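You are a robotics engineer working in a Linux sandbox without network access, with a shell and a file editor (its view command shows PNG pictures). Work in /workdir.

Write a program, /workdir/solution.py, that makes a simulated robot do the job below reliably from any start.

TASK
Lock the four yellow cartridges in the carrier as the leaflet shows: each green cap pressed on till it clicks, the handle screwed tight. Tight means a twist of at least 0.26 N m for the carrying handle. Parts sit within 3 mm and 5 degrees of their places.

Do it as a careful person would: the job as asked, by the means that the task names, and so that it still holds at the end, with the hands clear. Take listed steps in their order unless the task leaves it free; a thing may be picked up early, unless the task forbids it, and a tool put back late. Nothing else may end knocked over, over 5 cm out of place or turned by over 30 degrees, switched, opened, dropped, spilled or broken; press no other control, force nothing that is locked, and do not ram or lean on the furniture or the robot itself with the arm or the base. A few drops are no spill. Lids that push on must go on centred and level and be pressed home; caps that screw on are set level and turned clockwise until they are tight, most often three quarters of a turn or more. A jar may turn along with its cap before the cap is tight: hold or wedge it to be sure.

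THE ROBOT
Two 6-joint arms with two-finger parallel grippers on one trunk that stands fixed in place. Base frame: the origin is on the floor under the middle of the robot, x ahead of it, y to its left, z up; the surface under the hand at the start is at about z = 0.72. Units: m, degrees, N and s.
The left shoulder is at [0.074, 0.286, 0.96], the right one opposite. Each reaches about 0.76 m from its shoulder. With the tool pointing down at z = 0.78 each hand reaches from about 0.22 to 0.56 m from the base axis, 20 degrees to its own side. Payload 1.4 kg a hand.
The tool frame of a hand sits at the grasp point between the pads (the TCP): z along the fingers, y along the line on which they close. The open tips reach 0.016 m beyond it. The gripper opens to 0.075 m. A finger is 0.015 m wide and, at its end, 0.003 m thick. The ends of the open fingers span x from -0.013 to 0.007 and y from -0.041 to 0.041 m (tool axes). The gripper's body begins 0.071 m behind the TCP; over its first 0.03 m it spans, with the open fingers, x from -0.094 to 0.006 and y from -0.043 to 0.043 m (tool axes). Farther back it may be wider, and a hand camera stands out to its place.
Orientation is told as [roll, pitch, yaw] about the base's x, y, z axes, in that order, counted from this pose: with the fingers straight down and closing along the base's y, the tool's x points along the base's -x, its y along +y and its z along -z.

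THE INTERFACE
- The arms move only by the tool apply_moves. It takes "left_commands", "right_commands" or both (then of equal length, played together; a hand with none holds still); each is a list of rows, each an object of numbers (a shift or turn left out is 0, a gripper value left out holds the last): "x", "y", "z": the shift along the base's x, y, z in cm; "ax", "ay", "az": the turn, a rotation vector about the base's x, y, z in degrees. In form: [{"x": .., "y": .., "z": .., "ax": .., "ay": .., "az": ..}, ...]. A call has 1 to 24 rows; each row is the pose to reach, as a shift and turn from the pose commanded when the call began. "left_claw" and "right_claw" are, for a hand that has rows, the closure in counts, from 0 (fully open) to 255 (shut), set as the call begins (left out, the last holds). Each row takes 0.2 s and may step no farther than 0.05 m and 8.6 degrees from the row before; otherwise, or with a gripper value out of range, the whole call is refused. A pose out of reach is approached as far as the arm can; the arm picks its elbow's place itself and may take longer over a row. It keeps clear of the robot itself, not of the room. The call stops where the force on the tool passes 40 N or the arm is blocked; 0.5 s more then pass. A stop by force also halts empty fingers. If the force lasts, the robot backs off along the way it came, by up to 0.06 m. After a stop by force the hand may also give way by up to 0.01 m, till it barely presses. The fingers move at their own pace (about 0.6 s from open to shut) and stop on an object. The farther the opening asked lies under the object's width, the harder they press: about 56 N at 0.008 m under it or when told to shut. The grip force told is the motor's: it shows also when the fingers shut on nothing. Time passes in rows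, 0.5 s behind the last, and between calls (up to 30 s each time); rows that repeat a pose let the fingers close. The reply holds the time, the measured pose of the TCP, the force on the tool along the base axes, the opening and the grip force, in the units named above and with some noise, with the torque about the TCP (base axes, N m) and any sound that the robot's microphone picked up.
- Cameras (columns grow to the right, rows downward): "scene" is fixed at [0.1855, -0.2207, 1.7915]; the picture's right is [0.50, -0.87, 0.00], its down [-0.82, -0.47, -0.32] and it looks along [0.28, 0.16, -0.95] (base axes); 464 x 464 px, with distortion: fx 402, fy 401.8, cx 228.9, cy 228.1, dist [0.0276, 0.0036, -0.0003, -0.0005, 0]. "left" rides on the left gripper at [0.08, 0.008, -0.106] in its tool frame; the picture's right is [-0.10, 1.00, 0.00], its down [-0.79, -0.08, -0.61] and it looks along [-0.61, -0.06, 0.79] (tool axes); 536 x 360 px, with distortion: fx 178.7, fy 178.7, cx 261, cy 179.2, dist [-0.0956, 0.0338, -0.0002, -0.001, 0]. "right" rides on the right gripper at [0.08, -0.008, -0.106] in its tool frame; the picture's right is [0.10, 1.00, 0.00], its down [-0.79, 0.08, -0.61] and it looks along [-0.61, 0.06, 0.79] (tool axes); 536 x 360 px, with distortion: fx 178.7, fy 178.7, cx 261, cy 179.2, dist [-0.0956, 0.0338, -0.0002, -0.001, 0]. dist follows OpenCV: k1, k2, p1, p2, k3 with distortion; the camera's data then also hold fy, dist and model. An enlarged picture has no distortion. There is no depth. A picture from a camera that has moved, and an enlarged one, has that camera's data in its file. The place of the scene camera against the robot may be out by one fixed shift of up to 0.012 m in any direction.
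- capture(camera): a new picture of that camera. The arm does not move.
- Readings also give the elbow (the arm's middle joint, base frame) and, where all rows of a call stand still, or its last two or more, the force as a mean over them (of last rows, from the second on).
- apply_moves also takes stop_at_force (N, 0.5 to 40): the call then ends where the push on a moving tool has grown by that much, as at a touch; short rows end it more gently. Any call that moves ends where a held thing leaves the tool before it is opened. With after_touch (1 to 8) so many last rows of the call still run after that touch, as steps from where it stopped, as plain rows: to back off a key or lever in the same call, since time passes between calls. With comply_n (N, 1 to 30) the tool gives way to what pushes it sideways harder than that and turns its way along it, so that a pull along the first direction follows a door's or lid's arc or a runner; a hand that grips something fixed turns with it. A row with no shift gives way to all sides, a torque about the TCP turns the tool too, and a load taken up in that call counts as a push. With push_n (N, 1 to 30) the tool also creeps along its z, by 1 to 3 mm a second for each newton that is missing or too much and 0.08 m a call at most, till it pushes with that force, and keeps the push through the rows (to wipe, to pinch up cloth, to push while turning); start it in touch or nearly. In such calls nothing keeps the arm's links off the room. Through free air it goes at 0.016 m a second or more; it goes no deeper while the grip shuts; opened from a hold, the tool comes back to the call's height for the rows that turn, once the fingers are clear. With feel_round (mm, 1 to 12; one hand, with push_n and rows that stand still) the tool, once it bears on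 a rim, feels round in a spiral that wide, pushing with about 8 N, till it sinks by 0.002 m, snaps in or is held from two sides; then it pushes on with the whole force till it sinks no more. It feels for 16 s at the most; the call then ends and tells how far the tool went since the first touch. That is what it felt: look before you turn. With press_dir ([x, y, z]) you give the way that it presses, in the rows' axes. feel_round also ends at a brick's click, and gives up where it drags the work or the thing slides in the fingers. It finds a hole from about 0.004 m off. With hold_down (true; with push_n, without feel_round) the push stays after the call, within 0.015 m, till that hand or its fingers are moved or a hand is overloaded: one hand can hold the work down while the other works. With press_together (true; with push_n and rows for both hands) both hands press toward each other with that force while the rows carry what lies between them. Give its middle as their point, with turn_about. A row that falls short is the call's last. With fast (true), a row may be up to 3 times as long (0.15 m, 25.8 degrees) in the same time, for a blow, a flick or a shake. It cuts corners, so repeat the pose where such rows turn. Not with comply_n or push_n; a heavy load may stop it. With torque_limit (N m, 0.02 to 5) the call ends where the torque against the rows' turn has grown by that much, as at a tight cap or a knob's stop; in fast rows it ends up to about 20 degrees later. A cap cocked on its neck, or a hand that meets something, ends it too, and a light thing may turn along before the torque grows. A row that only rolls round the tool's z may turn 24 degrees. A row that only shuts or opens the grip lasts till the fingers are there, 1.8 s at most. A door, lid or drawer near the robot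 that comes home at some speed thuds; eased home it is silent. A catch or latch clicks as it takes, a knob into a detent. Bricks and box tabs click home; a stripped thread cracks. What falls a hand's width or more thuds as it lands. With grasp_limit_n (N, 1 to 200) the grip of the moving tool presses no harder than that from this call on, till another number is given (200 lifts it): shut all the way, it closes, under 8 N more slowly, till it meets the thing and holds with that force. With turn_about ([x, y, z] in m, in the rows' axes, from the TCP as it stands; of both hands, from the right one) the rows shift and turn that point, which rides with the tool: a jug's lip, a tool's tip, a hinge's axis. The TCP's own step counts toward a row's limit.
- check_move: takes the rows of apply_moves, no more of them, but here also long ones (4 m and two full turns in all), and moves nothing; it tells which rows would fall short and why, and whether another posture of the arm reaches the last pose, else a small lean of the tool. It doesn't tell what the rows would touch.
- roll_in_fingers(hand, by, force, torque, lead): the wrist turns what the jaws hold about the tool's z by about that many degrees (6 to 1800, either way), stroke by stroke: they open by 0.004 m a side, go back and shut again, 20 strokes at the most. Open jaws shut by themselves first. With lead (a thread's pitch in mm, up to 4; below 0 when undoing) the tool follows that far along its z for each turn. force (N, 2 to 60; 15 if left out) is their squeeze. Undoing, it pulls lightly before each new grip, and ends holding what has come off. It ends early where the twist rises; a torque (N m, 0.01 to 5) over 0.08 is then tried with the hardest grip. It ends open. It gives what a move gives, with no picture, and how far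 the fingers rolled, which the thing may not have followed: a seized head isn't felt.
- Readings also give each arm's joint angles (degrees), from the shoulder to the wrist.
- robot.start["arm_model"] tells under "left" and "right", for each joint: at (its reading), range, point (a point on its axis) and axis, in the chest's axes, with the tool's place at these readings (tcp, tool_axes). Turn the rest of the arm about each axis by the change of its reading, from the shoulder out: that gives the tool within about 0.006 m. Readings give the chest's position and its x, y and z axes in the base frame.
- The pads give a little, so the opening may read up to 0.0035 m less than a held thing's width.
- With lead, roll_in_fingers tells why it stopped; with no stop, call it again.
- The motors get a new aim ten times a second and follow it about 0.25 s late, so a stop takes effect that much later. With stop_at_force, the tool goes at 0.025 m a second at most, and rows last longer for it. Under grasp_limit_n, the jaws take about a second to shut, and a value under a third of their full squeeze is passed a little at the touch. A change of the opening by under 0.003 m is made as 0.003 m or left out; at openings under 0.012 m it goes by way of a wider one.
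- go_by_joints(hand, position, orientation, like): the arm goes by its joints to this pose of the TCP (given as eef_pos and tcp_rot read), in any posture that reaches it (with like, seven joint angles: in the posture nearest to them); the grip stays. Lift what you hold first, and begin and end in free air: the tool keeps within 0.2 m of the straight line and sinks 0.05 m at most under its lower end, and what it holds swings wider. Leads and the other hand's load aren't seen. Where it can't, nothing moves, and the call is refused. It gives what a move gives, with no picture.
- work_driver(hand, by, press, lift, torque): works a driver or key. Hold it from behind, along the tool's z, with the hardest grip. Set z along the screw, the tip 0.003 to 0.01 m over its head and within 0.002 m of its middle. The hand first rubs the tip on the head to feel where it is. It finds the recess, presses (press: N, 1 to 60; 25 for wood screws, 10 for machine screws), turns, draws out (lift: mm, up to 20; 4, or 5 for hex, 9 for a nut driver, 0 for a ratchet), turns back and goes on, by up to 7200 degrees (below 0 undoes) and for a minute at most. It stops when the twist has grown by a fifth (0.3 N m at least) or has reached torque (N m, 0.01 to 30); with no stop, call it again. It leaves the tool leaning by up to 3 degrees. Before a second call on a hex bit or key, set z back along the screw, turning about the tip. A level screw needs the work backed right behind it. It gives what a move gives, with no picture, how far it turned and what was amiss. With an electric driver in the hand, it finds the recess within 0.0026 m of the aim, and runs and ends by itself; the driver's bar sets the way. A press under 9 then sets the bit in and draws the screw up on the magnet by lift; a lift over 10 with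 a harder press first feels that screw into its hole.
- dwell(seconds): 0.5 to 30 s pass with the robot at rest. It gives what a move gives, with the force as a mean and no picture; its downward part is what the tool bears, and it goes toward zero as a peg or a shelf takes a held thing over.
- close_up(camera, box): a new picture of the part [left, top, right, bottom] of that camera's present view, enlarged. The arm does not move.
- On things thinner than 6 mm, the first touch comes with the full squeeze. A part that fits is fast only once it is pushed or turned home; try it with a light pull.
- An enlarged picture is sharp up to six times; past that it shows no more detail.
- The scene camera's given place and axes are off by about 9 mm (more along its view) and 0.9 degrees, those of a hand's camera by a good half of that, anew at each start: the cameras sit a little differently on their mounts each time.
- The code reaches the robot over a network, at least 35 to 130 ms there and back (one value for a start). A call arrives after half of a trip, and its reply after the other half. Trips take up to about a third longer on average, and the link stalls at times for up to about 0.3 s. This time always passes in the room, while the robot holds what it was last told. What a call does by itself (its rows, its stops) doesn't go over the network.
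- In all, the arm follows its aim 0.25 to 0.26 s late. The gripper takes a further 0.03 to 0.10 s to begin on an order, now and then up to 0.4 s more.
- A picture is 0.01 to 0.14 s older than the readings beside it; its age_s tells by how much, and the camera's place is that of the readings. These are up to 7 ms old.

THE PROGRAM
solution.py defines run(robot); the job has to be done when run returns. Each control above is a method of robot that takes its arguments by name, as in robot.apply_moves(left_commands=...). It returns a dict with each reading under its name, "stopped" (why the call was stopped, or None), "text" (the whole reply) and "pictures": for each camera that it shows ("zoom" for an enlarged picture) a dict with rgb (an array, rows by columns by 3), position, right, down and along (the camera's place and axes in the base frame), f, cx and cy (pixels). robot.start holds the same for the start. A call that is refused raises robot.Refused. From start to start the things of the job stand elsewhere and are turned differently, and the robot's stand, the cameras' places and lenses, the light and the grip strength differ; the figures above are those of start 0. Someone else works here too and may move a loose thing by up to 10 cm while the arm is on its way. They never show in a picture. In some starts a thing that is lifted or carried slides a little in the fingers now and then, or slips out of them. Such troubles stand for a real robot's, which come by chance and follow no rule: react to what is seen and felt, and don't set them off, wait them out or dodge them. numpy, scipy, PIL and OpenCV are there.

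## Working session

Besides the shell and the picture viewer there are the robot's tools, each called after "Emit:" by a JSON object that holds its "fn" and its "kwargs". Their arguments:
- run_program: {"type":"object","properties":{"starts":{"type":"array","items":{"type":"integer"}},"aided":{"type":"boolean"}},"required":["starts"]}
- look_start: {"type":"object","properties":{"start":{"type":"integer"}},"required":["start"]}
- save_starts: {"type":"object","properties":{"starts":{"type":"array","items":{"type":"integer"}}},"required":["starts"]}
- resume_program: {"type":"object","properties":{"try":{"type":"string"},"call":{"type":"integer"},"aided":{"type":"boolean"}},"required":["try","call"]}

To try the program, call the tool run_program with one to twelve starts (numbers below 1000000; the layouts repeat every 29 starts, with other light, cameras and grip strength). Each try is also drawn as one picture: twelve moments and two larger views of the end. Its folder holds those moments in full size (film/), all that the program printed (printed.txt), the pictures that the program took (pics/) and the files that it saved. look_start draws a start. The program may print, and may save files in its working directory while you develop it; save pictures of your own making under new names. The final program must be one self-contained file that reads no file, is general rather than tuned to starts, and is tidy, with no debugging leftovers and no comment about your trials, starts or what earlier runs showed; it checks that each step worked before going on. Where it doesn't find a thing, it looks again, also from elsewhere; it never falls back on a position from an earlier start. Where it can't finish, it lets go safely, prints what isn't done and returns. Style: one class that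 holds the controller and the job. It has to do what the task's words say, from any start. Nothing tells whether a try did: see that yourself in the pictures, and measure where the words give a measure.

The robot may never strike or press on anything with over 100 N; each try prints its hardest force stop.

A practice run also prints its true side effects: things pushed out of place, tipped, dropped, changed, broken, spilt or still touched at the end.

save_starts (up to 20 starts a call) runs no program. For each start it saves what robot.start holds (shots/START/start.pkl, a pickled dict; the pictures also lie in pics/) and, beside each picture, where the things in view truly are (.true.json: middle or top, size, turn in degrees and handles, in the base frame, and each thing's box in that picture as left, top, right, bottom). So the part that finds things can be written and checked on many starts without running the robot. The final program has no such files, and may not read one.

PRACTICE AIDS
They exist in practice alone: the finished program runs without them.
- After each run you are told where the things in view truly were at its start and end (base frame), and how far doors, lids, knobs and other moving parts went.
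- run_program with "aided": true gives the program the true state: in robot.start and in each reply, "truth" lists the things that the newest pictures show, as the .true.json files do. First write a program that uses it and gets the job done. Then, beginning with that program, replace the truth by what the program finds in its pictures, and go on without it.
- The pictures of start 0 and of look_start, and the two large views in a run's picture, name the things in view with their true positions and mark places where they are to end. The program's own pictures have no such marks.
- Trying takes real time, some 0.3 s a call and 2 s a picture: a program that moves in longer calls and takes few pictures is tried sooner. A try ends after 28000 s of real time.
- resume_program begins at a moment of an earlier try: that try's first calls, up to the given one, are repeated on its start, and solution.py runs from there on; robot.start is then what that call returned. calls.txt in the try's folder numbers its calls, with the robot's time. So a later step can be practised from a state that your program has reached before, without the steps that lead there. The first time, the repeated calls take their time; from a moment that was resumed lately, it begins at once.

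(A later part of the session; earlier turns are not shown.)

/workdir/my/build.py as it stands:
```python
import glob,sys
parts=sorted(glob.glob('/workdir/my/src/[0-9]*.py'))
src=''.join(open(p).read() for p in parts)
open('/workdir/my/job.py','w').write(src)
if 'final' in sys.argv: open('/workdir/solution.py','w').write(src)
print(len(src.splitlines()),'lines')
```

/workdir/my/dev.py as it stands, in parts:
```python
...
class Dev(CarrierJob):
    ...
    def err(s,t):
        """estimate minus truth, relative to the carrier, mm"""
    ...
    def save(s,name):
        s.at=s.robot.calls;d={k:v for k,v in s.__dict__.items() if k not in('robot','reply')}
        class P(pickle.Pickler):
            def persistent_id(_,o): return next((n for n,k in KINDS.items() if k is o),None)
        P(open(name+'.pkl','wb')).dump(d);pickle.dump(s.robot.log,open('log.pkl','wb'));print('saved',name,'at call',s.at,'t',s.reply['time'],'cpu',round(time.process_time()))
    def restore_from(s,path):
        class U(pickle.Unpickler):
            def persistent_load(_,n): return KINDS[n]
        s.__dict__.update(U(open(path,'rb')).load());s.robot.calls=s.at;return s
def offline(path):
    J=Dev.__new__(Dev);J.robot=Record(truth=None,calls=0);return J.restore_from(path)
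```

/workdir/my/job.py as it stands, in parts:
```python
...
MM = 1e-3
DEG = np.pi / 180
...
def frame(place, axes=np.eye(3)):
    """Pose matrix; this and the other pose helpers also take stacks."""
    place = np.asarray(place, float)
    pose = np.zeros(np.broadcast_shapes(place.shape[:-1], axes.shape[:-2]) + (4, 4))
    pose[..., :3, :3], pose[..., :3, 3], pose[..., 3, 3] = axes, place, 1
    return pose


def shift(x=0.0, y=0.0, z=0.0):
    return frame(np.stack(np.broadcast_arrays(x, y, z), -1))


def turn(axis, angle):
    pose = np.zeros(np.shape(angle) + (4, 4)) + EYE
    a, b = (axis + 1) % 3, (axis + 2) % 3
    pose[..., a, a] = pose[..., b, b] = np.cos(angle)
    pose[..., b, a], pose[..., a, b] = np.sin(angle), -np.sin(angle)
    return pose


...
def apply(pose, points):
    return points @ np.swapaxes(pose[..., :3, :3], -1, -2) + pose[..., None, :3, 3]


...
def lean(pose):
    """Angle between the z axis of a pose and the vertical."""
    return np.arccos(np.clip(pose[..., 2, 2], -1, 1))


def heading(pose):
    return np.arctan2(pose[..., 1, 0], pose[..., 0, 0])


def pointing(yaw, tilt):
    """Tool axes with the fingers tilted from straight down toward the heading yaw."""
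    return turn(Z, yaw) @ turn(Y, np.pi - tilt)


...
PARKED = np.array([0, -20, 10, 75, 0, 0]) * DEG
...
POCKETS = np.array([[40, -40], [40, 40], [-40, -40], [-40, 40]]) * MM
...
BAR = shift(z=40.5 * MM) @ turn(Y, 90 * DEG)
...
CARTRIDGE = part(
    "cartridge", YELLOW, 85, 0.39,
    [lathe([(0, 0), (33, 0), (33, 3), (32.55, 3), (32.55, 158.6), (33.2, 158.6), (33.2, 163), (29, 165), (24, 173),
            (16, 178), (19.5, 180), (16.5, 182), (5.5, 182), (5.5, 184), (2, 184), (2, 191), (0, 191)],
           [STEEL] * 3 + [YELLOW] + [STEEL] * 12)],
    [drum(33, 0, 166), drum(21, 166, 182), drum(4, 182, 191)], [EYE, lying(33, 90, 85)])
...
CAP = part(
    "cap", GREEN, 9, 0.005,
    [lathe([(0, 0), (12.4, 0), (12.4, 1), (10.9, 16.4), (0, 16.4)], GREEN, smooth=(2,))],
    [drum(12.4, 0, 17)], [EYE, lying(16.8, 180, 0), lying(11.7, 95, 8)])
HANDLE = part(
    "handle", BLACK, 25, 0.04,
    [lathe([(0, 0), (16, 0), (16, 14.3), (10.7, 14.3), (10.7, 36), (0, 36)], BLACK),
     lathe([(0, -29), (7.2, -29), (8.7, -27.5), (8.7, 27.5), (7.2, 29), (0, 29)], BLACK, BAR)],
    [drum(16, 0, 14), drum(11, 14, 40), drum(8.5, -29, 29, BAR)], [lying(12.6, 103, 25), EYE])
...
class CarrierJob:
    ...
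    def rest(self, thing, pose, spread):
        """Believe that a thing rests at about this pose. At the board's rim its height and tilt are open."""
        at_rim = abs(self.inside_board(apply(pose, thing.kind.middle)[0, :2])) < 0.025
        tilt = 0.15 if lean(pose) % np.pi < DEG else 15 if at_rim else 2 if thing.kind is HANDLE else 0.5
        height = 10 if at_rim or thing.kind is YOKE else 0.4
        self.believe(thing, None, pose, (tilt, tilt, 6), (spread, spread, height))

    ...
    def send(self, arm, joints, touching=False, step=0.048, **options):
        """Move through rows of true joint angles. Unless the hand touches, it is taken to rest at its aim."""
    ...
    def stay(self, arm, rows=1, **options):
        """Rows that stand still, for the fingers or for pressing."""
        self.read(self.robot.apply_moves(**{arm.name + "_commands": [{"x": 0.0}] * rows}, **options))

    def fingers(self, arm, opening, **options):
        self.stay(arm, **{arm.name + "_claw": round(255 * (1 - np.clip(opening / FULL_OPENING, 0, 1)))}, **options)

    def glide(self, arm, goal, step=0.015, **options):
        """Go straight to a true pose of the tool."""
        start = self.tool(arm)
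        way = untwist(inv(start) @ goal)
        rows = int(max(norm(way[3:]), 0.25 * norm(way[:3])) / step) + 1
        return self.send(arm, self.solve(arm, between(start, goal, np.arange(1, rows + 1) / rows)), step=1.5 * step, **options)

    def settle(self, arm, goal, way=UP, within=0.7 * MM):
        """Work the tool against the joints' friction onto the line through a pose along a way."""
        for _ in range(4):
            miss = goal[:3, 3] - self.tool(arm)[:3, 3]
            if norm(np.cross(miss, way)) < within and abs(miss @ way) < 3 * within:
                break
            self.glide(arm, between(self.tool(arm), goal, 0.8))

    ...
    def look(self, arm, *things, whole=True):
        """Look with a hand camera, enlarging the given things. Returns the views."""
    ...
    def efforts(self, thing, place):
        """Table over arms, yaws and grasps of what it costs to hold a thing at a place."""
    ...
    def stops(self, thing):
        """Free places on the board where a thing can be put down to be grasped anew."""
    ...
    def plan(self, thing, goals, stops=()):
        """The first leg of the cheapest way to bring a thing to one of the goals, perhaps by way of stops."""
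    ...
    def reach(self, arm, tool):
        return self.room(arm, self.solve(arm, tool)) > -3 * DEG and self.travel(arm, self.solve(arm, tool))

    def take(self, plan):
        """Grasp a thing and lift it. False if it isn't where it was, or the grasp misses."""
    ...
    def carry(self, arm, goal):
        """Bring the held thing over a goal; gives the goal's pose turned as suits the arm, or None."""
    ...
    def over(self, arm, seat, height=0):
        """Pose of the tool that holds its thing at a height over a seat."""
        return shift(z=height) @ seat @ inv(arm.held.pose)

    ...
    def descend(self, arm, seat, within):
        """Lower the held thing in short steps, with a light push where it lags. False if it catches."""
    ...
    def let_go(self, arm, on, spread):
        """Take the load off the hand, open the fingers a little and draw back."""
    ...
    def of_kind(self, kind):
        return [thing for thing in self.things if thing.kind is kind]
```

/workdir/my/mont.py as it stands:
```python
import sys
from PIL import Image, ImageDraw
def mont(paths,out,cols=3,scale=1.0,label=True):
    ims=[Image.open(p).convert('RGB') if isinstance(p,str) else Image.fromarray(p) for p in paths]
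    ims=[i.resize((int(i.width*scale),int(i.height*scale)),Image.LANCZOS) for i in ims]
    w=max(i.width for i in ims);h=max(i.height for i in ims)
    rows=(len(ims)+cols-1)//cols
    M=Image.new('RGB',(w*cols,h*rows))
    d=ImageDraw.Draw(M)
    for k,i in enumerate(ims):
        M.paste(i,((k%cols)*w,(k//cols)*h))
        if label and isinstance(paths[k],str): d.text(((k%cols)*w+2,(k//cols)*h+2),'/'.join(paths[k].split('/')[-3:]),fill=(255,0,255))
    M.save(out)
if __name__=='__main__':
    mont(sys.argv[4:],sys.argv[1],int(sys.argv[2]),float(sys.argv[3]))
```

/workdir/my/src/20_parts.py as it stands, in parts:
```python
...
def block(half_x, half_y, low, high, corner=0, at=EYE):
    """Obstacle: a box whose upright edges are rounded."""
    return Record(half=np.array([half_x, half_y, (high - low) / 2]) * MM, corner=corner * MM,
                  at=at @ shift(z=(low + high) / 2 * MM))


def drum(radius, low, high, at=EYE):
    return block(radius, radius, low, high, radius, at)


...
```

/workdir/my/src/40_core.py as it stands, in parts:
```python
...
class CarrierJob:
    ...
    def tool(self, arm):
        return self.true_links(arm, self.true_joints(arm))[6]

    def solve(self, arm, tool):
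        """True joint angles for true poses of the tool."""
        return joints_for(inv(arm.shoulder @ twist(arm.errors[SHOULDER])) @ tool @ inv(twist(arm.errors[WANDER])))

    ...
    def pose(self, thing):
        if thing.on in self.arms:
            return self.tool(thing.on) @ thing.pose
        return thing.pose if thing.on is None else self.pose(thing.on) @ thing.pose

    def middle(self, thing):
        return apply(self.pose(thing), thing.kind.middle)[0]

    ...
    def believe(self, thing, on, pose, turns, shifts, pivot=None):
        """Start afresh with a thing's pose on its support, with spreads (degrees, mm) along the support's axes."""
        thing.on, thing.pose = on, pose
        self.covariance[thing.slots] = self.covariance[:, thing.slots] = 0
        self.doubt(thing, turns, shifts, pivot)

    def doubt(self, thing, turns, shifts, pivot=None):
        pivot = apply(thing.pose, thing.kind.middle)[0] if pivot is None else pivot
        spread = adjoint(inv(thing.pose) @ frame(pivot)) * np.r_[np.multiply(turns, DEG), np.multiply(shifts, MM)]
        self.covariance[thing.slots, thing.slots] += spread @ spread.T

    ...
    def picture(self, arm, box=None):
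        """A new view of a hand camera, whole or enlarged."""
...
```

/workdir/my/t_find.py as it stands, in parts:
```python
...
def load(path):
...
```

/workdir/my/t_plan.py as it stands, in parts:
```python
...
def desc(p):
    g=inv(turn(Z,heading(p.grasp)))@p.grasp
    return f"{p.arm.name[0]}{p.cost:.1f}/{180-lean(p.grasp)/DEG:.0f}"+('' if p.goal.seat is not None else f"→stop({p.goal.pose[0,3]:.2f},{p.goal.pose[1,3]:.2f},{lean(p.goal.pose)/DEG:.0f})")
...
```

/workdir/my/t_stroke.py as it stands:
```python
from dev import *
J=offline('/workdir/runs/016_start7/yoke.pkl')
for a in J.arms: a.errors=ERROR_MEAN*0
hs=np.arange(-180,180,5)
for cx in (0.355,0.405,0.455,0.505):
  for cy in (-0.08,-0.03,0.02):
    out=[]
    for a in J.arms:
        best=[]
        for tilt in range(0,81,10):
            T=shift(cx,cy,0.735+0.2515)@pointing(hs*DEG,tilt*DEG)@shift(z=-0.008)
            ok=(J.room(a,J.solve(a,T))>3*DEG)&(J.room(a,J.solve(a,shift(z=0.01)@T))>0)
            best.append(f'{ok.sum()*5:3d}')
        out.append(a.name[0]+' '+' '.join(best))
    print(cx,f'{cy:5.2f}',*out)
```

```bash
cd /workdir/my; python3 build.py; python3 t_stroke.py; cat > /workdir/solution.py <<'EOF'
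import sys; sys.path.insert(0,'/workdir/my')
from dev import *
def run(robot):
    J=Dev(robot);J.restore_from('/workdir/runs/016_start7/yoke.pkl');J.loud=True
    J.furniture=J.furniture[:4]+[block(8,87,0,12,at=J.carrier.pose@shift(0.03+s*0.069,-0.335)) for s in (1,-1)]+[drum(110,0,70,shift(0.342,0.084,0.735))]
    J.body=[block(300,440,0,860,at=shift(-0.135)),drum(50,860,1800,shift(-0.1)),*(drum(50,-100,20,a.shoulder) for a in J.arms)]
    t=J.of_kind(HANDLE)[0];seat=shift(z=0.214)
    goal=Record(pose=J.carrier.pose@seat,seat=seat,hover=0.015,period=1)
    p=J.plan(t,[goal]);a=p.arm;print(a.name,p.cost,p.width,180-lean(p.grasp)/DEG,p.grasp[:3,3]*1000)
    if not J.take(p): print('take failed');return
    J.look(a,t)
    R=J.carry(a,goal);print(heading(R)/DEG, a.joints/DEG)
    seat=seat@R
    J.look(a,t);J.look(a,t,J.carrier)
    S=J.pose(J.carrier)@seat
    J.glide(a,J.over(a,S,0.008),0.004);J.settle(a,J.over(a,S,0.006));J.look(a,t)
    S=J.pose(J.carrier)@seat
    J.settle(a,J.over(a,S,0.005));J.look(a,t)
    J.save('over')
    print(J.descend(a,S,-0.007));J.look(a,t)
    J.save('on')
EOF
```

```text
1282 lines
0.355 -0.08 l   0   0  25 120 135 140 145 145 130 r   0 150 160 160 160 155 150 145 120
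0.355 -0.03 l   0   0 115 140 145 150 150 145 130 r   0 100 150 150 150 150 150 150 120
0.355  0.02 l   0  75 140 150 155 150 150 145 125 r   0   0 120 140 150 150 150 150 130
0.405 -0.08 l   0   0   0  70 110 130 140 140 130 r   0  70 140 150 150 150 150 150 120
0.405 -0.03 l   0   0  50 120 135 145 145 145 130 r   0   0 120 140 150 150 150 145 130
0.405  0.02 l   0   0 115 135 145 150 145 145 125 r   0   0  80 125 140 140 150 145 130
0.455 -0.08 l   0   0   0   0  80 110 125 135 135 r   0   0 105 135 145 145 145 145 130
0.455 -0.03 l   0   0   0  65 115 125 135 145 135 r   0   0  45 120 135 145 145 145 130
0.455  0.02 l   0   0   0 115 135 145 145 145 135 r   0   0   0  80 115 135 140 145 135
0.505 -0.08 l   0   0   0   0   0  85 105 125 135 r   0   0   0 100 125 140 145 145 130
0.505 -0.03 l   0   0   0   0  70 105 120 130 135 r   0   0   0  55 105 125 135 140 135
0.505  0.02 l   0   0   0  40 100 120 130 140 135 r   0   0   0   0  80 110 125 135 135
```

Emit:
{"fn": "resume_program", "kwargs": {"try": "016_start7", "call": 299, "aided": true}}

```text
start 7: the program ran to its end; ended at 477 s after 1 calls; force stops 0; side effects: none; picture: runs/019_start7/film.png
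truly, at the start (base frame, m): yellow gas cartridge middle [0.514, 0.243, 0.83], turned 177.0 degrees; yellow gas cartridge middle [0.341, 0.273, 0.83], turned 8.0 degrees; yellow gas cartridge middle [0.469, 0.35, 0.83], turned -122.0 degrees; yellow gas cartridge middle [0.313, 0.054, 0.83], turned -16.0 degrees; yoke plate middle [0.485, -0.365, 0.76], turned -90.0 degrees; carrying handle middle [0.322, -0.185, 0.748], turned 170.0 degrees; green stem cap middle [0.309, -0.104, 0.744], turned 107.0 degrees; green stem cap middle [0.289, -0.25, 0.744], turned -54.0 degrees; green stem cap middle [0.509, -0.228, 0.744], turned 155.0 degrees; green stem cap middle [0.568, -0.182, 0.744], turned 51.0 degrees; carrier base middle [0.455, -0.03, 0.843], turned -90.0 degrees; cartridge board middle [0.435, -0.03, 0.733], turned -90.0 degrees
truly, at the end (base frame, m): yellow gas cartridge middle [0.495, 0.01, 0.838], turned 50.0 degrees; yellow gas cartridge middle [0.342, 0.084, 0.783], turned 58.0 degrees; yellow gas cartridge middle [0.415, -0.071, 0.838], turned -113.0 degrees; yellow gas cartridge middle [0.495, -0.07, 0.838], turned -90.0 degrees; yoke plate middle [0.455, -0.03, 0.928], turned -90.0 degrees; carrying handle middle [0.322, -0.185, 0.748], turned 170.0 degrees; green stem cap middle [0.309, -0.104, 0.744], turned 107.0 degrees; green stem cap middle [0.289, -0.25, 0.744], turned -54.0 degrees; green stem cap middle [0.509, -0.228, 0.744], turned 155.0 degrees; green stem cap middle [0.568, -0.182, 0.744], turned 51.0 degrees
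left inf 0.058 170.0 [ 0.   1.2 33.6]
take failed
```

```bash
cd /workdir/my; cat > t_h.py <<'EOF'
from dev import *
from t_plan import desc
J=offline('/workdir/runs/016_start7/yoke.pkl')
J.furniture=J.furniture[:4]+[block(8,87,0,12,at=J.carrier.pose@shift(0.03+s*0.069,-0.335)) for s in (1,-1)]+[drum(110,0,70,shift(0.342,0.084,0.735))]
J.body=[block(300,440,0,860,at=shift(-0.135)),drum(50,860,1800,shift(-0.1)),*(drum(50,-100,20,a.shoulder) for a in J.arms)]
print([a.joints/DEG for a in J.arms])
t=J.of_kind(HANDLE)[0];seat=shift(z=0.214)
goal=Record(pose=J.carrier.pose@seat,seat=seat,hover=0.015,period=1)
print(desc(J.plan(t,[goal])))
for a in J.arms: a.joints=PARKED.copy()
print(desc(J.plan(t,[goal])))
for c in J.of_kind(CAP):
    J.things.remove(c);print(J.middle(c)*1000,desc(J.plan(t,[goal])));J.things.append(c)
J.things=[x for x in J.things if x.kind is not CAP];print(desc(J.plan(t,[goal])))
EOF
python3 t_h.py
```

```text
[array([  0.5, -19.3,   9. ,  75.3,  -0.5,   0.4]), array([ 45.4,  12.8,   7.4,  34.2, -28.3,  40.1])]
linf/170
linf/170
[ 561.1 -194.6  743.7] linf/170
[ 501.9 -240.5  744.2] linf/170
[ 302.  -116.2  743.9] linf/170
[ 281.7 -262.6  743.6] linf/170
linf/170
```

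```bash
cd /workdir/my; cat >> t_h.py <<'EOF'
A=J.efforts(t,Record(pose=J.pose(t),hover=0.03,period=18));B=J.efforts(t,goal)
def show(A):
    for arm in (0,1):
        for y in (0,18):
            print(arm,y,[(round(HANDLE.widths[g]*1000),round(180-lean(HANDLE.grasps[g])/DEG),round(A[arm,y,g],1)) for g in range(A.shape[2]) if np.isfinite(A[arm,y,g])])
show(A);show(B.min(1,keepdims=True).repeat(36,1))
print(J.pose(t).round(3).tolist())
EOF
python3 t_h.py | tail -9 | cut -c1-1500; python3 t_plan.py 7
```

```text
0 0 [(58, 80, np.float64(1.3)), (32, 80, np.float64(1.4)), (32, 70, np.float64(0.9))]
0 18 []
1 0 [(58, 120, np.float64(2.6)), (32, 130, np.float64(1.3)), (32, 120, np.float64(1.4)), (32, 110, np.float64(1.8))]
1 18 [(58, 120, np.float64(1.3)), (58, 130, np.float64(1.5)), (58, 140, np.float64(1.6)), (32, 110, np.float64(0.8)), (32, 120, np.float64(0.9)), (32, 130, np.float64(1.0)), (32, 140, np.float64(1.0)), (32, 150, np.float64(1.1))]
0 0 [(58, 60, np.float64(1.6)), (58, 50, np.float64(1.3)), (58, 40, np.float64(1.5)), (58, 30, np.float64(0.7)), (58, 40, np.float64(0.1)), (58, 50, np.float64(0.0)), (58, 60, np.float64(0.0)), (58, 70, np.float64(0.0)), (58, 80, np.float64(0.0)), (58, 90, np.float64(0.1)), (58, 60, np.float64(1.5)), (58, 50, np.float64(1.3)), (58, 40, np.float64(1.6)), (58, 30, np.float64(0.7)), (58, 40, np.float64(0.1)), (58, 50, np.float64(0.0)), (58, 60, np.float64(0.0)), (58, 70, np.float64(0.0)), (58, 80, np.float64(0.0)), (58, 90, np.float64(0.0)), (58, 60, np.float64(1.4)), (58, 50, np.float64(1.3)), (58, 40, np.float64(1.6)), (58, 30, np.float64(0.8)), (58, 40, np.float64(0.1)), (58, 50, np.float64(0.0)), (58, 60, np.float64(0.0)), (58, 70, np.float64(0.0)), (58, 80, np.float64(0.0)), (58, 90, np.float64(0.0)), (32, 50, np.float64(2.0)),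 (32, 40, np.float64(1.3)), (32, 30, np.float64(1.6)), (32, 80, np.float64(0.1)), (32, 90, np.float64(0.3))]
0 18 [(58, 60, np.float64(1.6)), (58, 50, np.float64(1.3)), (58, 40, np.float64(1.5)), (58, 30, np.float64(0.7)), (58, 40, np.float64(0.1)), (58, 50, np.float64(0.0)), (58, 60, np.float64(0.0)), (58, 70, np.float64(0.0)), (58, 80, np.float64(0.0)), (58, 90, np.float64(0.1)), (58, 60, np.float64(1.5)), (58, 50, np.float64(1.3)), (58, 40, np.float64(1.6)), (58, 30, np.float64(0.7)), (58, 40, np.float64(0.1)), (58, 50, np.float64(0.0)), (58, 60, np.float64(0.0)), (58, 70, np.float64(0.0)), (58, 80, np.float64(0.0)), (58, 90, np.float64(0.0)), (58, 60, np.float64(1.4)), (58, 50, np.float64(1.3)), (58, 40, np.float64(1.6)), (58, 30, np.float64(0.8)), (58, 40, np.float64(0.1)), (58, 50, np.float64(0.0)), (58, 60, np.float64(0.0)), (58, 70, np.float64(0.0)), (58, 80, np.float64(0.0)), (58, 90, np.float64(0.0)), (32, 50, np.float64(2.0)), (32, 40, np.float64(1.3)), (32, 30, np.float64(1.6)), (32, 80, np.float64(0.1)), (32, 90, np.float64(0.3))]
1 0 [(58, 60, np.float64(1.8)), (58, 50, np.float64(1.6)), (58, 40, np.float64(1.5)), (58, 30, np.float64(1.8)), (58, 30, np.float64(0.2)), (58, 40, np.float64(0.0)), (58, 50, np.float64(0.0)), (58, 60, np.float64(0.0)), (58, 70, np.float64(0.0)), (58, 80, np.float64(0.0)), (58, 90, np.float64(0.0)), (58, 70, np.float64(2.3)), (58, 60, np.float64(1.9)), (58, 50, np.float64(1.5)), (58, 40, np.float64(1.5)), (58, 30, np.float64(1.7)), (58, 30, np.float64(0.2)), (58, 40, np.float64(0.0)), (58, 50, np.float64(0.0)), (58, 60, np.float64(0.0)), (58, 70, np.float64(0.0)), (58, 80, np.float64(0.0)), (58, 90, np.float64(0.0)), (58, 70, np.float64(2.2)), (58, 60, np.float64(1.9)), (58, 50, np.float64(1.5)), (58, 40, np.float64(1.5)), (58, 30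, np.float64(1.7)), (58, 30, np.float64(0.2)), (58, 40, np.float64(0.0)), (58, 50, np.float64(0.0)), (58, 60, np.float64(0.0)), (58, 70, np.float64(0.0)), (58, 80, np.float64(0.0)), (58, 90, np.float64(0.0)), (32, 50, np.float64(1.4)), (32, 40, np.float64(1.5)), (32, 30, np.float64(1.7)), (32, 80, np.float64(0.1)), (32, 90, np.float64(0.2))]
1 18 [(58, 60, np.float64(1.8)), (58, 50, np.float64(1.6)), (58, 40, np.float64(1.5)), (58, 30, np.float64(1.8)), (58, 30, np.float64(0.2)), (58, 40, np.float64(0.0)), (58, 50, np.float64(0.0)), (58, 60, np.float64(0.0)), (58, 70, np.float64(0.0)), (58, 80, np.float64(0.0)), (58, 90, np.float64(0.0)), (58, 70, np.float64(2.3)), (58, 60, np.float64(1.9)), (58, 50, np.float64(1.5)), (58, 40, np.float64(1.5)), (58, 30, np.float64(1.7)), (58, 30, np.float64(0.2)), (58, 40, np.float64(0.0)), (58, 50, np.float64(0.0)), (58, 60, np.float64(0.0)), (58, 70, np.float64(0.0)), (58, 80, np.float64(0.0)), (58, 90, np.float64(0.0)), (58, 70, np.float64(2.2)), (58, 60, np.float64(1.9)), (58, 50, np.float64(1.5)), (58, 40, np.float64(1.5)), (58, 30, np.float64(1.7)), (58, 30, np.float64(0.2)), (58, 40, np.float64(0.0)), (58, 50, np.float64(0.0)), (58, 60, np.float64(0.0)), (58, 70, np.float64(0.0)), (58, 80, np.float64(0.0)), (58, 90, np.float64(0.0)), (32, 50, np.float64(1.4)), (32, 40, np.float64(1.5)), (32, 30, np.float64(1.7)), (32, 80, np.float64(0.1)), (32, 90, np.float64(0.2))]
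[[-0.984, -0.006, 0.181, 0.311], [0.176, 0.197, 0.964, -0.221], [-0.042, 0.98, -0.193, 0.752], [0.0, 0.0, 0.0, 1.0]]
7 r0.9/30 r1.9/60 l0.1/40 l1.5/40 | r1.1/30 | r1.8/20 l1.8/20 r2.2/25 r2.3/30 | l9.3/70→stop(0.35,0.34,103) l2.7/80 | r3.3/80 13s
```

```bash
cd /workdir/my; cat > src/80_job.py <<'EOF'

    # ------------------------------------------------------------ the steps of the leaflet

    def goal(self, seat, hover, period=1):
        return Record(pose=self.pose(self.carrier) @ seat, seat=seat, hover=hover * MM, period=period)

    def put_down(self, arm, stop):
        thing = arm.held
        spot = stop.pose @ stop.pose[:3, :3].shape[0] * 0 if False else None

EOF
cat > /workdir/solution.py <<'EOF'
import sys; sys.path.insert(0,'/workdir/my')
from dev import *
def run(robot):
    J=Dev(robot);J.restore_from('/workdir/runs/016_start7/yoke.pkl');J.loud=True
    J.furniture=J.furniture[:4]+[block(8,87,0,12,at=J.carrier.pose@shift(0.03+s*0.069,-0.335)) for s in (1,-1)]+[drum(110,0,70,shift(0.342,0.084,0.735))]
    J.body=[block(300,440,0,860,at=shift(-0.135)),drum(50,860,1800,shift(-0.1)),*(drum(50,-100,20,a.shoulder) for a in J.arms)]
    for c in J.of_kind(CARTRIDGE):
        if norm((J.pose(c)-J.carrier.pose@shift(*POCKETS[3]))[:2,3])<0.01: J.things.remove(c)
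    t=J.of_kind(HANDLE)[0];seat=shift(z=0.214)
    goal=Record(pose=J.carrier.pose@seat,seat=seat,hover=0.015,period=1)
    for i in range(3):
        p=J.plan(t,[goal],J.stops(t));a=p.arm;print(a.name,p.cost,p.width,180-lean(p.grasp)/DEG,p.grasp[:3,3]*1000,p.goal.pose[:3,3]*1000,lean(p.goal.pose)/DEG)
        if not J.take(p): print('take failed');return
        J.look(a,t)
        R=J.carry(a,p.goal);print(heading(R)/DEG, a.joints/DEG)
        if p.goal is goal: break
        S=p.goal.pose@R
        J.look(a,t)
        J.glide(a,J.over(a,S,0.006),0.006);J.descend(a,S,-0.003);J.let_go(a,None,3);J.rest(t,J.pose(t),4);J.look(a,t)
    seat=seat@R
    J.look(a,t);J.look(a,t,J.carrier)
    S=J.pose(J.carrier)@seat
    J.glide(a,J.over(a,S,0.008),0.004);J.settle(a,J.over(a,S,0.006));J.look(a,t)
    S=J.pose(J.carrier)@seat
    J.settle(a,J.over(a,S,0.005));J.look(a,t)
    J.save('over')
    print(J.descend(a,S,-0.007));J.look(a,t)
    J.save('on')
EOF
rm src/80_job.py
```

```text
(no output)
```

Emit:
{"fn": "resume_program", "kwargs": {"try": "016_start7", "call": 299, "aided": true}}

```text
start 7: the program ran to its end; ended at 539 s after 53 calls; force stops 0; side effects: ca handle is still touched; picture: runs/020_start7/film.png
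truly, at the start (base frame, m): yellow gas cartridge middle [0.514, 0.243, 0.83], turned 177.0 degrees; yellow gas cartridge middle [0.341, 0.273, 0.83], turned 8.0 degrees; yellow gas cartridge middle [0.469, 0.35, 0.83], turned -122.0 degrees; yellow gas cartridge middle [0.313, 0.054, 0.83], turned -16.0 degrees; yoke plate middle [0.485, -0.365, 0.76], turned -90.0 degrees; carrying handle middle [0.322, -0.185, 0.748], turned 170.0 degrees; green stem cap middle [0.309, -0.104, 0.744], turned 107.0 degrees; green stem cap middle [0.289, -0.25, 0.744], turned -54.0 degrees; green stem cap middle [0.509, -0.228, 0.744], turned 155.0 degrees; green stem cap middle [0.568, -0.182, 0.744], turned 51.0 degrees; carrier base middle [0.455, -0.03, 0.843], turned -90.0 degrees; cartridge board middle [0.435, -0.03, 0.733], turned -90.0 degrees
truly, at the end (base frame, m): yellow gas cartridge middle [0.495, 0.01, 0.838], turned 50.0 degrees; yellow gas cartridge middle [0.342, 0.084, 0.783], turned 58.0 degrees; yellow gas cartridge middle [0.415, -0.071, 0.838], turned -113.0 degrees; yellow gas cartridge middle [0.495, -0.07, 0.838], turned -90.0 degrees; yoke plate middle [0.455, -0.03, 0.928], turned -90.0 degrees; carrying handle middle [0.455, -0.03, 0.97], turned 117.0 degrees; green stem cap middle [0.309, -0.104, 0.744], turned 107.0 degrees; green stem cap middle [0.289, -0.25, 0.744], turned -54.0 degrees; carrier base middle [0.455, -0.03, 0.843], turned -90.0 degrees; cartridge board middle [0.435, -0.03, 0.733], turned -90.0 degrees; carrier leaflet middle [0.808, -0.247, 0.853], turned -82.0 degrees
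 look handle m0.50 err[-0.3 -0.1 -1.1] true[-133.  -155.   -11.5] tilt 101.5/103 yaw 170.0 BAD cartridge 0.39
  #306 look handle m0.66 err[-0.   0.5 -1.1] true[-133.  -155.   -11.5] tilt 101.6/103 yaw 170.0 BAD cap 0.25
  #307 t484 at grasp miss[-0.8  0.6 -0.4] F[0.2 0.  1.5] T[0.02, 0.08, 0.03] w54.0 g0.1
  #308 t485 shut miss[-1.7 -0.2 -1.3] F[-0.2 -0.4  0.3] T[-0.01, 0.03, 0.01] w31.0 g55.0
  #311 look handle m0.98 err[-0.8  0.8 -2. ] true[-137.  -156.    24.5] tilt 103.0/103 yaw 168.0 BAD cartridge 0.14
0.0 [17.  30.7 19.9 36.6 -5.7 81.1]
  #315 look handle m1.00 err[ 0.  -0.5 -2.2] true[ -50.  -158.    19.5] tilt 103.7/104 yaw 28.0
   #317 sink t500 at[-0.7 -0.5  0.6] lean[ 27.8 -48.4] F[-0.6 -0.4  1.5]
   #318 sink t501 at[-0.9 -0.1 -1.3] lean[ 27.8 -48.4] F[-2.6 -0.8  4.2]
   #319 sunk t502 at[-1.2 -0.7 -1.4] lean[ 27.9 -48.4] F[-4.8 -1.5  3.9]
  #324 look handle m0.73 err[ 0.1  0.3 -1. ] true[ -51.  -158.   -11.5] tilt 103.0/103 yaw 29.0
right 2.927669331156171 0.032 80.0 [0.  9.8 8.7] [448.3 -42.  949.1] 0.10123433255393273
  #328 look handle m0.69 err[ 0.2  0.3 -1.1] true[ -51.  -158.   -11.5] tilt 103.3/103 yaw 29.0
  #331 look handle m0.74 err[ 0.2  0.6 -1.3] true[ -51.  -158.   -11.5] tilt 103.4/103 yaw 29.0
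  #332 t516 at grasp miss[-0.5 -0.5 -0.3] F[ 1.1 -0.1  1.7] T[-0.06, 0.06, 0.04] w54.0 g0.0
  #333 t518 shut miss[-1.4  0.4 -1. ] F[-0.2 -0.6  0.6] T[-0.01, 0.02, 0.03] w31.0 g54.7
  #336 look handle m0.80 err[ 0.2 -0.3 -2.7] true[ -53.  -157.    23.5] tilt 103.5/103 yaw 29.0
115.0 [ 38.5   4.4  47.7 -43.8 -11.7   7.5]
  #340 look handle m0.76 err[-0.8  0.6 -0.9] true[  2.   -1.  235.5] tilt 0.9/2 yaw 117.0 BAD cartridge 0.29 BAD cartridge 0.44
  #341 look handle m0.86 err[-0.7  0.6 -0.7] true[  2.   -1.  235.5] tilt 0.9/2 yaw 117.0 carrier m-1.00 err[0. 0. 0.] true[0. 0. 0.] tilt 0.1/0 yaw -90.0 BAD cartridge 0.27 BAD cartridge 0.35
  #345 look handle m0.69 err[-0.1  0.5 -1. ] true[  0.    0.  220.5] tilt 0.3/3 yaw 116.0 BAD cartridge 0.30
  #347 look handle m0.78 err[ 0.1  0.5 -0.9] true[  0.    0.  220.5] tilt 0.5/3 yaw 116.0 BAD cartridge 0.28
saved over at call 347 t 533.0 cpu 10
   #348 sink t535 at[ 0.3  0.8 -0.8] lean[-0.2 -0. ] F[-0.4 -1.4  2.9]
   #349 sink t536 at[ 0.3  0.6 -1.8] lean[-0.3 -0.2] F[-0.4 -0.3  1.4]
   #350 sunk t538 at[ 0.9  0.9 -2.8] lean[-0.  -0.1] F[-0.4  0.2 -1.7]
False
  #352 look handle m0.42 err[0.9 1.1 0. ] true[  0.    0.  210.5] tilt 0.0/0 yaw 117.0 BAD cartridge 0.17
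saved on at call 352 t 538.4 cpu 10
```

```bash
cd /workdir/my; cat > /workdir/solution.py <<'EOF'
import sys; sys.path.insert(0,'/workdir/my')
from dev import *
def run(robot):
    J=Dev(robot);J.restore_from('/workdir/runs/020_start7/on.pkl');J.loud=True;J.pics=True
    t=J.of_kind(HANDLE)[0];a=J.arms[1]
    J.let_go(a,J.carrier,1.5);J.look(a,t)
    print([o for o in J.robot.truth if 'handle' in o['name']])
    J.believe(t,J.carrier,shift(z=0.21)@turn(Z,heading(t.pose)),(0.2,0.2,5),(0.2,0.2,2))
    hs=np.arange(-180,180,5)*DEG;tilt=50*DEG
    def tools(h): return frame(apply(J.pose(t),BAR[:3,3])[0])@pointing(h,tilt)@shift(z=-0.007)
    room=J.room(a,J.solve(a,tools(hs)));win=np.array([room[i:i+19].min() for i in range(len(hs)-18)]);lo=hs[win.argmax()];hi=lo+90*DEG
    print(lo/DEG,hi/DEG,win.max()/DEG)
    J.fingers(a,0.075);h=lo+(heading(J.pose(t))-lo)%(90*DEG)
    J.reach(a,tools(h)@shift(z=-0.05));J.look(a,t);J.glide(a,tools(h),0.012);J.lo,J.hi=lo,hi
    J.loud=False
    for k in range(24):
        J.doubt(t,(0,0,8),(0,0,0.5));J.look(a,t)
        h=hi+(heading(J.pose(t))-hi+45*DEG)%(90*DEG)-45*DEG if k else h
        J.glide(a,tools(h));J.settle(a,tools(h),tools(h)[:3,2],1*MM)
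        print(k,'m',np.round(t.match,2),J.err(t),'est',round(heading(J.pose(t))/DEG,1),'car',round(heading(J.pose(J.carrier))/DEG,1),[o['yaw'] for o in J.robot.truth if 'base' in o['name']])
        J.fingers(a,0);w=a.opening;before=J.tool(a);T0=J.reply['right_wrist_torque'][2]
        ok=J.send(a,J.solve(a,tools(np.linspace(h,lo,int((h-lo)/(5*DEG))+2)[1:])),touching=True,torque_limit=0.35)
        got=heading(J.tool(a)@inv(before))
        print('   ',round(w*1000,1),round((lo-h)/DEG),round(got/DEG,1),T0,J.reply['right_wrist_torque'],J.reply['right_ft_force'])
        t.pose=t.pose@turn(Z,got)
        if not ok: break
        J.fingers(a,0.075);a.aim=a.reading
        J.send(a,J.solve(a,tools(np.linspace(lo+(h-lo)+got,hi,13)[1:])))
    J.look(a,t);print(J.err(t))
    J.save('tight')
EOF
```

```text
(no output)
```

Emit:
{"fn": "resume_program", "kwargs": {"try": "020_start7", "call": 352, "aided": true}}

```text
start 7: the program ran to its end; ended at 761 s after 145 calls; force stops 0; side effects: ca handle is still touched; picture: runs/021_start7/film.png
truly, at the start (base frame, m): yellow gas cartridge middle [0.514, 0.243, 0.83], turned 177.0 degrees; yellow gas cartridge middle [0.341, 0.273, 0.83], turned 8.0 degrees; yellow gas cartridge middle [0.469, 0.35, 0.83], turned -122.0 degrees; yellow gas cartridge middle [0.313, 0.054, 0.83], turned -16.0 degrees; yoke plate middle [0.485, -0.365, 0.76], turned -90.0 degrees; carrying handle middle [0.322, -0.185, 0.748], turned 170.0 degrees; green stem cap middle [0.309, -0.104, 0.744], turned 107.0 degrees; green stem cap middle [0.289, -0.25, 0.744], turned -54.0 degrees; green stem cap middle [0.509, -0.228, 0.744], turned 155.0 degrees; green stem cap middle [0.568, -0.182, 0.744], turned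 51.0 degrees; carrier base middle [0.455, -0.03, 0.843], turned -90.0 degrees; cartridge board middle [0.435, -0.03, 0.733], turned -90.0 degrees
truly, at the end (base frame, m): yellow gas cartridge middle [0.495, 0.01, 0.838], turned 50.0 degrees; yellow gas cartridge middle [0.341, 0.085, 0.783], turned 58.0 degrees; yellow gas cartridge middle [0.415, -0.071, 0.838], turned -113.0 degrees; yellow gas cartridge middle [0.495, -0.07, 0.838], turned -90.0 degrees; yoke plate middle [0.456, -0.031, 0.928], turned -90.0 degrees; carrying handle middle [0.455, -0.03, 0.965], turned 105.0 degrees; green stem cap middle [0.309, -0.104, 0.744], turned 107.0 degrees; green stem cap middle [0.289, -0.25, 0.744], turned -54.0 degrees; green stem cap middle [0.568, -0.182, 0.744], turned 51.0 degrees; carrier base middle [0.455, -0.03, 0.843], turned -90.0 degrees; cartridge board middle [0.435, -0.03, 0.733], turned -90.0 degrees
.  210.5] tilt 0.1/0 yaw -106.0 est -104.4 car -0.0 [-90.0]
    20.2 -91 -90.5 -0.02 [-0.05, 0.0, 0.11] [2.7, 1.9, 0.3]
4 m 0.44 err[-0.  -0.  -1.3] true[  0.    0.  209.5] tilt 0.1/0 yaw 164.0 est 165.0 car -0.0 [-90.0]
    57.2 -90 -90.2 0.01 [0.09, -0.37, 0.11] [-5.9, -8.2, -0.4]
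5 m 0.28 err[-0.  -0.  -1.3] true[  0.    0.  209.5] tilt 0.1/0 yaw 74.0 est 74.8 car -0.0 [-90.0]
    20.2 -90 -90.0 0.01 [0.1, -0.07, 0.16] [-5.2, -8.5, -0.3]
6 m 0.42 err[-0.1 -0.  -1.9] true[  0.    0.  209.5] tilt 0.1/0 yaw -16.0 est -16.0 car -0.0 [-90.0]
    56.9 -89 -88.7 0.0 [0.1, 0.09, 0.08] [-3.4, -5.1, 0.1]
7 m 0.32 err[-0.1 -0.  -0.9] true[  0.    0.  208.5] tilt 0.1/0 yaw -105.0 est -104.7 car -0.0 [-90.0]
    20.5 -90 -89.6 -0.07 [-0.08, -0.09, 0.1] [-3.9, -5.0, -0.9]
8 m 0.44 err[-0.1 -0.  -1.6] true[  0.    0.  208.5] tilt 0.0/0 yaw 166.0 est 164.2 car -0.0 [-90.0]
    57.2 -89 -89.0 -0.04 [-0.09, -0.1, 0.05] [-2.5, -4.2, -0.8]
9 m 0.26 err[-0.1 -0.1 -1.9] true[  0.    0.  208.5] tilt 0.1/0 yaw 77.0 est 76.1 car -0.0 [-90.0]
    20.5 -91 -90.4 -0.02 [-0.13, 0.04, 0.02] [-0.4, -1.6, -0.6]
10 m 0.43 err[-0.2 -0.1 -2.3] true[  0.    0.  208.5] tilt 0.1/0 yaw -13.0 est -17.0 car -0.0 [-90.0]
    57.6 -88 -88.0 -0.04 [0.28, -0.19, 0.04] [-4.3, -6.5, 0.2]
11 m 0.3 err[-0.1 -0.1 -1.7] true[  0.    0.  207.5] tilt 0.1/0 yaw -101.0 est -104.4 car -0.0 [-90.0]
    20.5 -91 -90.1 -0.02 [-0.16, 0.12, -0.02] [-5.7, -7.4, -0.4]
12 m 0.48 err[-0.2 -0.  -1.7] true[  0.    0.  207.5] tilt 0.1/0 yaw 168.0 est 167.4 car -0.0 [-90.0]
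    57.2 -92 -92.0 0.03 [0.09, -0.15, 0.14] [-5.4, -8.3, -0.3]
13 m 0.23 err[-0.2 -0.  -1.7] true[  0.    0.  207.5] tilt 0.1/0 yaw 76.0 est 75.4 car -0.0 [-90.0]
    20.5 -90 -90.1 0.05 [-0.11, -0.08, 0.03] [-2.4, -4.6, -0.2]
14 m 0.46 err[-0.2 -0.  -1.1] true[  0.    0.  206.5] tilt 0.1/0 yaw -14.0 est -13.9 car -0.0 [-90.0]
    56.9 -91 -90.7 -0.06 [-0.22, -0.05, 0.11] [-4.6, -6.8, -0.7]
15 m 0.38 err[-0.3 -0.  -1.4] true[  0.    0.  206.5] tilt 0.1/0 yaw -104.0 est -103.7 car -0.0 [-90.0]
    20.5 -91 -90.9 -0.03 [0.05, 0.01, 0.05] [-0.1, -0.4, 0.0]
16 m 0.48 err[-0.3  0.  -1.7] true[  0.    0.  206.5] tilt 0.1/0 yaw 165.0 est 166.3 car -0.0 [-90.0]
   !! #495 {'stopped': 'stopped in row 14 (right hand): the torque grew by the amount asked; the commanded pose is now the measured one'}
    57.2 -91 -60.7 -0.01 [0.14, -0.16, -0.06] [0.0, 1.6, 1.8]
err[-0.2  0.  -0.8] true[  0.    0.  205.5] tilt 0.1/0 yaw 105.0
saved tight at call 497 t 760.7 cpu 8
```

```bash
cd /workdir/runs/021_start7; head -c 2200 printed.txt; python3 - <<'EOF'
import pickle
L=pickle.load(open('log.pkl','rb'))
for n,k,r in L[-4:]:
    print(n,{a:(b if 'commands' not in a else len(b)) for a,b in k.items()},{a:b for a,b in r.items() if a.startswith('right') or a=='time'})
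print(L[-1][2].get('truth'))
EOF
```

```text
  #357 look handle m0.95 err[ 1.3  0.5 -0. ] true[  0.    0.  210.5] tilt 0.9/0 yaw 115.0 BAD cartridge 0.20
[{'name': 'carrying handle', 'centre': [0.455, -0.03, 0.97], 'size': [0.058, 0.032, 0.049], 'yaw': 115.0, 'tilt': 0, 'foot_top_z': [0.946, 0.995]}]
-14.999999999999998 75.0 41.09583466430721
  #361 look handle m0.89 err[ 0.2  0.  -1.4] true[  0.    0.  210.5] tilt 0.1/0 yaw 115.0
0 m 0.87 err[ 0.3  0.  -1.3] true[  0.    0.  210.5] tilt 0.1/0 yaw 115.0 est 115.2 car 0.0 [-90.0]
    57.2 -39 -39.5 0.04 [0.19, -0.04, 0.08] [-1.9, -4.9, -0.3]
1 m 0.26 err[ 0.3 -0.  -1.3] true[  0.    0.  210.5] tilt 0.1/0 yaw 75.0 est 75.6 car 0.0 [-90.0]
    20.5 -91 -90.7 -0.01 [0.08, -0.1, 0.08] [-3.1, -5.2, 0.9]
2 m 0.45 err[-0.   0.  -1.5] true[  0.    0.  210.5] tilt 0.1/0 yaw -15.0 est -13.7 car -0.0 [-90.0]
    57.2 -91 -90.7 -0.05 [-0.14, -0.18, 0.1] [-5.2, -8.3, 0.3]
3 m 0.32 err[-0.  -0.  -1.5] true[  0.    0.  210.5] tilt 0.1/0 yaw -106.0 est -104.4 car -0.0 [-90.0]
    20.2 -91 -90.5 -0.02 [-0.05, 0.0, 0.11] [2.7, 1.9, 0.3]
4 m 0.44 err[-0.  -0.  -1.3] true[  0.    0.  209.5] tilt 0.1/0 yaw 164.0 est 165.0 car -0.0 [-90.0]
    57.2 -90 -90.2 0.01 [0.09, -0.37, 0.11] [-5.9, -8.2, -0.4]
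5 m 0.28 err[-0.  -0.  -1.3] true[  0.    0.  209.5] tilt 0.1/0 yaw 74.0 est 74.8 car -0.0 [-90.0]
    20.2 -90 -90.0 0.01 [0.1, -0.07, 0.16] [-5.2, -8.5, -0.3]
6 m 0.42 err[-0.1 -0.  -1.9] true[  0.    0.  209.5] tilt 0.1/0 yaw -16.0 est -16.0 car -0.0 [-90.0]
    56.9 -89 -88.7 0.0 [0.1, 0.09, 0.08] [-3.4, -5.1, 0.1]
7 m 0.32 err[-0.1 -0.  -0.9] true[  0.    0.  208.5] tilt 0.1/0 yaw -105.0 est -104.7 car -0.0 [-90.0]
    20.5 -90 -89.6 -0.07 [-0.08, -0.09, 0.1] [-3.9, -5.0, -0.9]
8 m 0.44 err[-0.1 -0.  -1.6] true[  0.    0.  208.5] tilt 0.0/0 yaw 166.0 est 164.2 car -0.0 [-90.0]
    57.2 -89 -89.0 -0.04 [-0.09, -0.1, 0.05] [-2.5, -4.2, -0.8]
9 m 0.26 err[-0.1 -0.1 -1.9] true[  0.    0.  208.5] tilt 0.1/0 yaw 77.0 est 76.1 car -0.0 [-90.0]
    20.5 -91 -90.4 -0.02 [-0.13, 0.04, 0.02] [-0.4, -1.6, -0.6]
10 m 0.43 err[-0.2 -0.1 -2.3] true[  0.    0.  208.5] tilt 0.1/0 yaw -13.0 est -17.0 car -0.0 [-90.0]
    57.6 -88 -88.0 -0.04 [0.28, -0.19, 0.04] [-4.3, -6.5, 0.2]
11 m 0.3 err[-0apply_moves {'right_commands': 1, 'right_claw': 255} {'time': 755.0, 'right_eef_pos': [0.4498, -0.0347, 0.9945], 'right_tcp_rot': [3.1, -52.3, 73.2], 'right_ft_force': [-2.0, -0.3, -0.6], 'right_mean force': [-1.66, -0.12, 0.41], 'right_wrist_torque': [0.07, -0.13, -0.01], 'right_width': 0.0572, 'right_grasp_force': 54.4, 'right_joint angles': [23.8, 18.9, 0.0, 89.4, 33.8, 50.7, -36.9], 'right_elbow': [0.157, -0.2571, 1.21], "right joints allow a turn about the tool's z of": [160.0, -80.0]}
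apply_moves {'right_commands': 19, 'torque_limit': 0.35} {'time': 760.7, 'right_eef_pos': [0.4477, -0.027, 0.994], 'right_tcp_rot': [7.5, -50.9, 9.3], 'right_ft_force': [0.0, 1.6, 1.8], 'right_wrist_torque': [0.14, -0.16, -0.06], 'right_width': 0.0572, 'right_grasp_force': 54.8, 'right_joint angles': [38.9, 10.9, 0.0, 101.8, 17.8, 105.5, 18.8], 'right_elbow': [0.1141, -0.2561, 1.2189], "right joints allow a turn about the tool's z of": [100.0, -140.0]}
capture {'camera': 'right'} {}
close_up {'camera': 'right', 'box': [173, 83, 354, 205]} {}
[{'name': 'yellow gas cartridge', 'centre': [0.495, 0.01, 0.838], 'size': [0.066, 0.066, 0.191], 'yaw': 50.0, 'tilt': 0, 'foot_top_z': [0.743, 0.934]}, {'name': 'yellow gas cartridge', 'centre': [0.341, 0.085, 0.783], 'size': [0.066, 0.066, 0.191], 'yaw': 58.0, 'tilt': 103, 'foot_top_z': [0.717, 0.849]}, {'name': 'yellow gas cartridge', 'centre': [0.415, -0.071, 0.838], 'size': [0.066, 0.066, 0.191], 'yaw': -113.0, 'tilt': 0, 'foot_top_z': [0.743, 0.934]}, {'name': 'yellow gas cartridge', 'centre': [0.495, -0.07, 0.838], 'size': [0.066, 0.066, 0.191], 'yaw': -90.0, 'tilt': 0, 'foot_top_z': [0.743, 0.934]}, {'name': 'yoke plate', 'centre': [0.456, -0.031, 0.928], 'size': [0.15, 0.15, 0.026], 'yaw': -90.0, 'tilt': 0, 'foot_top_z': [0.915, 0.941]}, {'name': 'carrying handle', 'centre': [0.455, -0.03, 0.965], 'size': [0.058, 0.032, 0.049], 'yaw': 105.0, 'tilt': 0, 'foot_top_z': [0.941, 0.99]}, {'name': 'green stem cap', 'centre': [0.309, -0.104, 0.744], 'size': [0.025, 0.025, 0.018], 'yaw': 107.0, 'tilt': 0, 'foot_top_z': [0.735, 0.753]}, {'name': 'green stem cap', 'centre': [0.289, -0.25, 0.744], 'size': [0.025, 0.025, 0.018], 'yaw': -54.0, 'tilt': 0, 'foot_top_z': [0.735, 0.753]}, {'name': 'green stem cap', 'centre': [0.568, -0.182, 0.744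], 'size': [0.025, 0.025, 0.018], 'yaw': 51.0, 'tilt': 0, 'foot_top_z': [0.735, 0.753]}, {'name': 'carrier base', 'centre': [0.455, -0.03, 0.843], 'size': [0.166, 0.166, 0.216], 'yaw': -90.0, 'tilt': 0, 'foot_top_z': [0.735, 0.951]}, {'name': 'cartridge board', 'centre': [0.435, -0.03, 0.733], 'size': [0.88, 0.33, 0.027], 'yaw': -90.0, 'tilt': 0, 'foot_top_z': [0.72, 0.747]}]
```

View /workdir/runs/021_start7/o497.jpg

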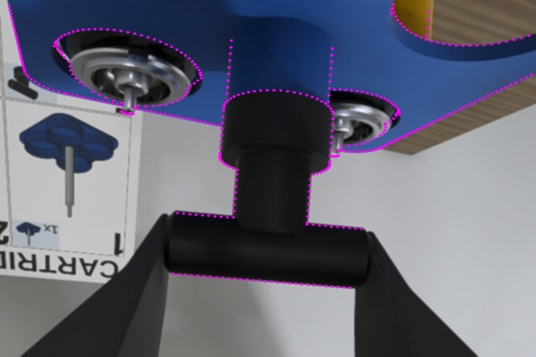

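```bash
cd /workdir/my; cat > /workdir/solution.py <<'EOF'
import sys; sys.path.insert(0,'/workdir/my')
from dev import *
def run(robot):
    J=Dev(robot);J.restore_from('/workdir/runs/021_start7/tight.pkl');J.loud=False;J.pics=False
    t=J.of_kind(HANDLE)[0];a=J.arms[1]
    T0=J.tool(a);P=frame(J.pose(t)[:3,3]);r0=a.reading
    def show(tag):
        J.stay(a,3);r=J.reply;J.picture(a)
        y=[o['yaw'] for o in J.robot.truth if 'handle' in o['name'] or 'base' in o['name']]
        print(tag,'read',round(heading(a.reading@inv(r0))/DEG,1),'T',r['right_wrist_torque'],'F',r['right_ft_force'],y,round(a.opening*1000,1))
    show(0)
    for d in (2,4,6,8,10,12,14,17,20,23,26,30):
        J.send(a,J.solve(a,(P@turn(Z,-d*DEG)@inv(P)@T0)[None]),touching=True);show(d)
EOF
```

```text
(no output)
```

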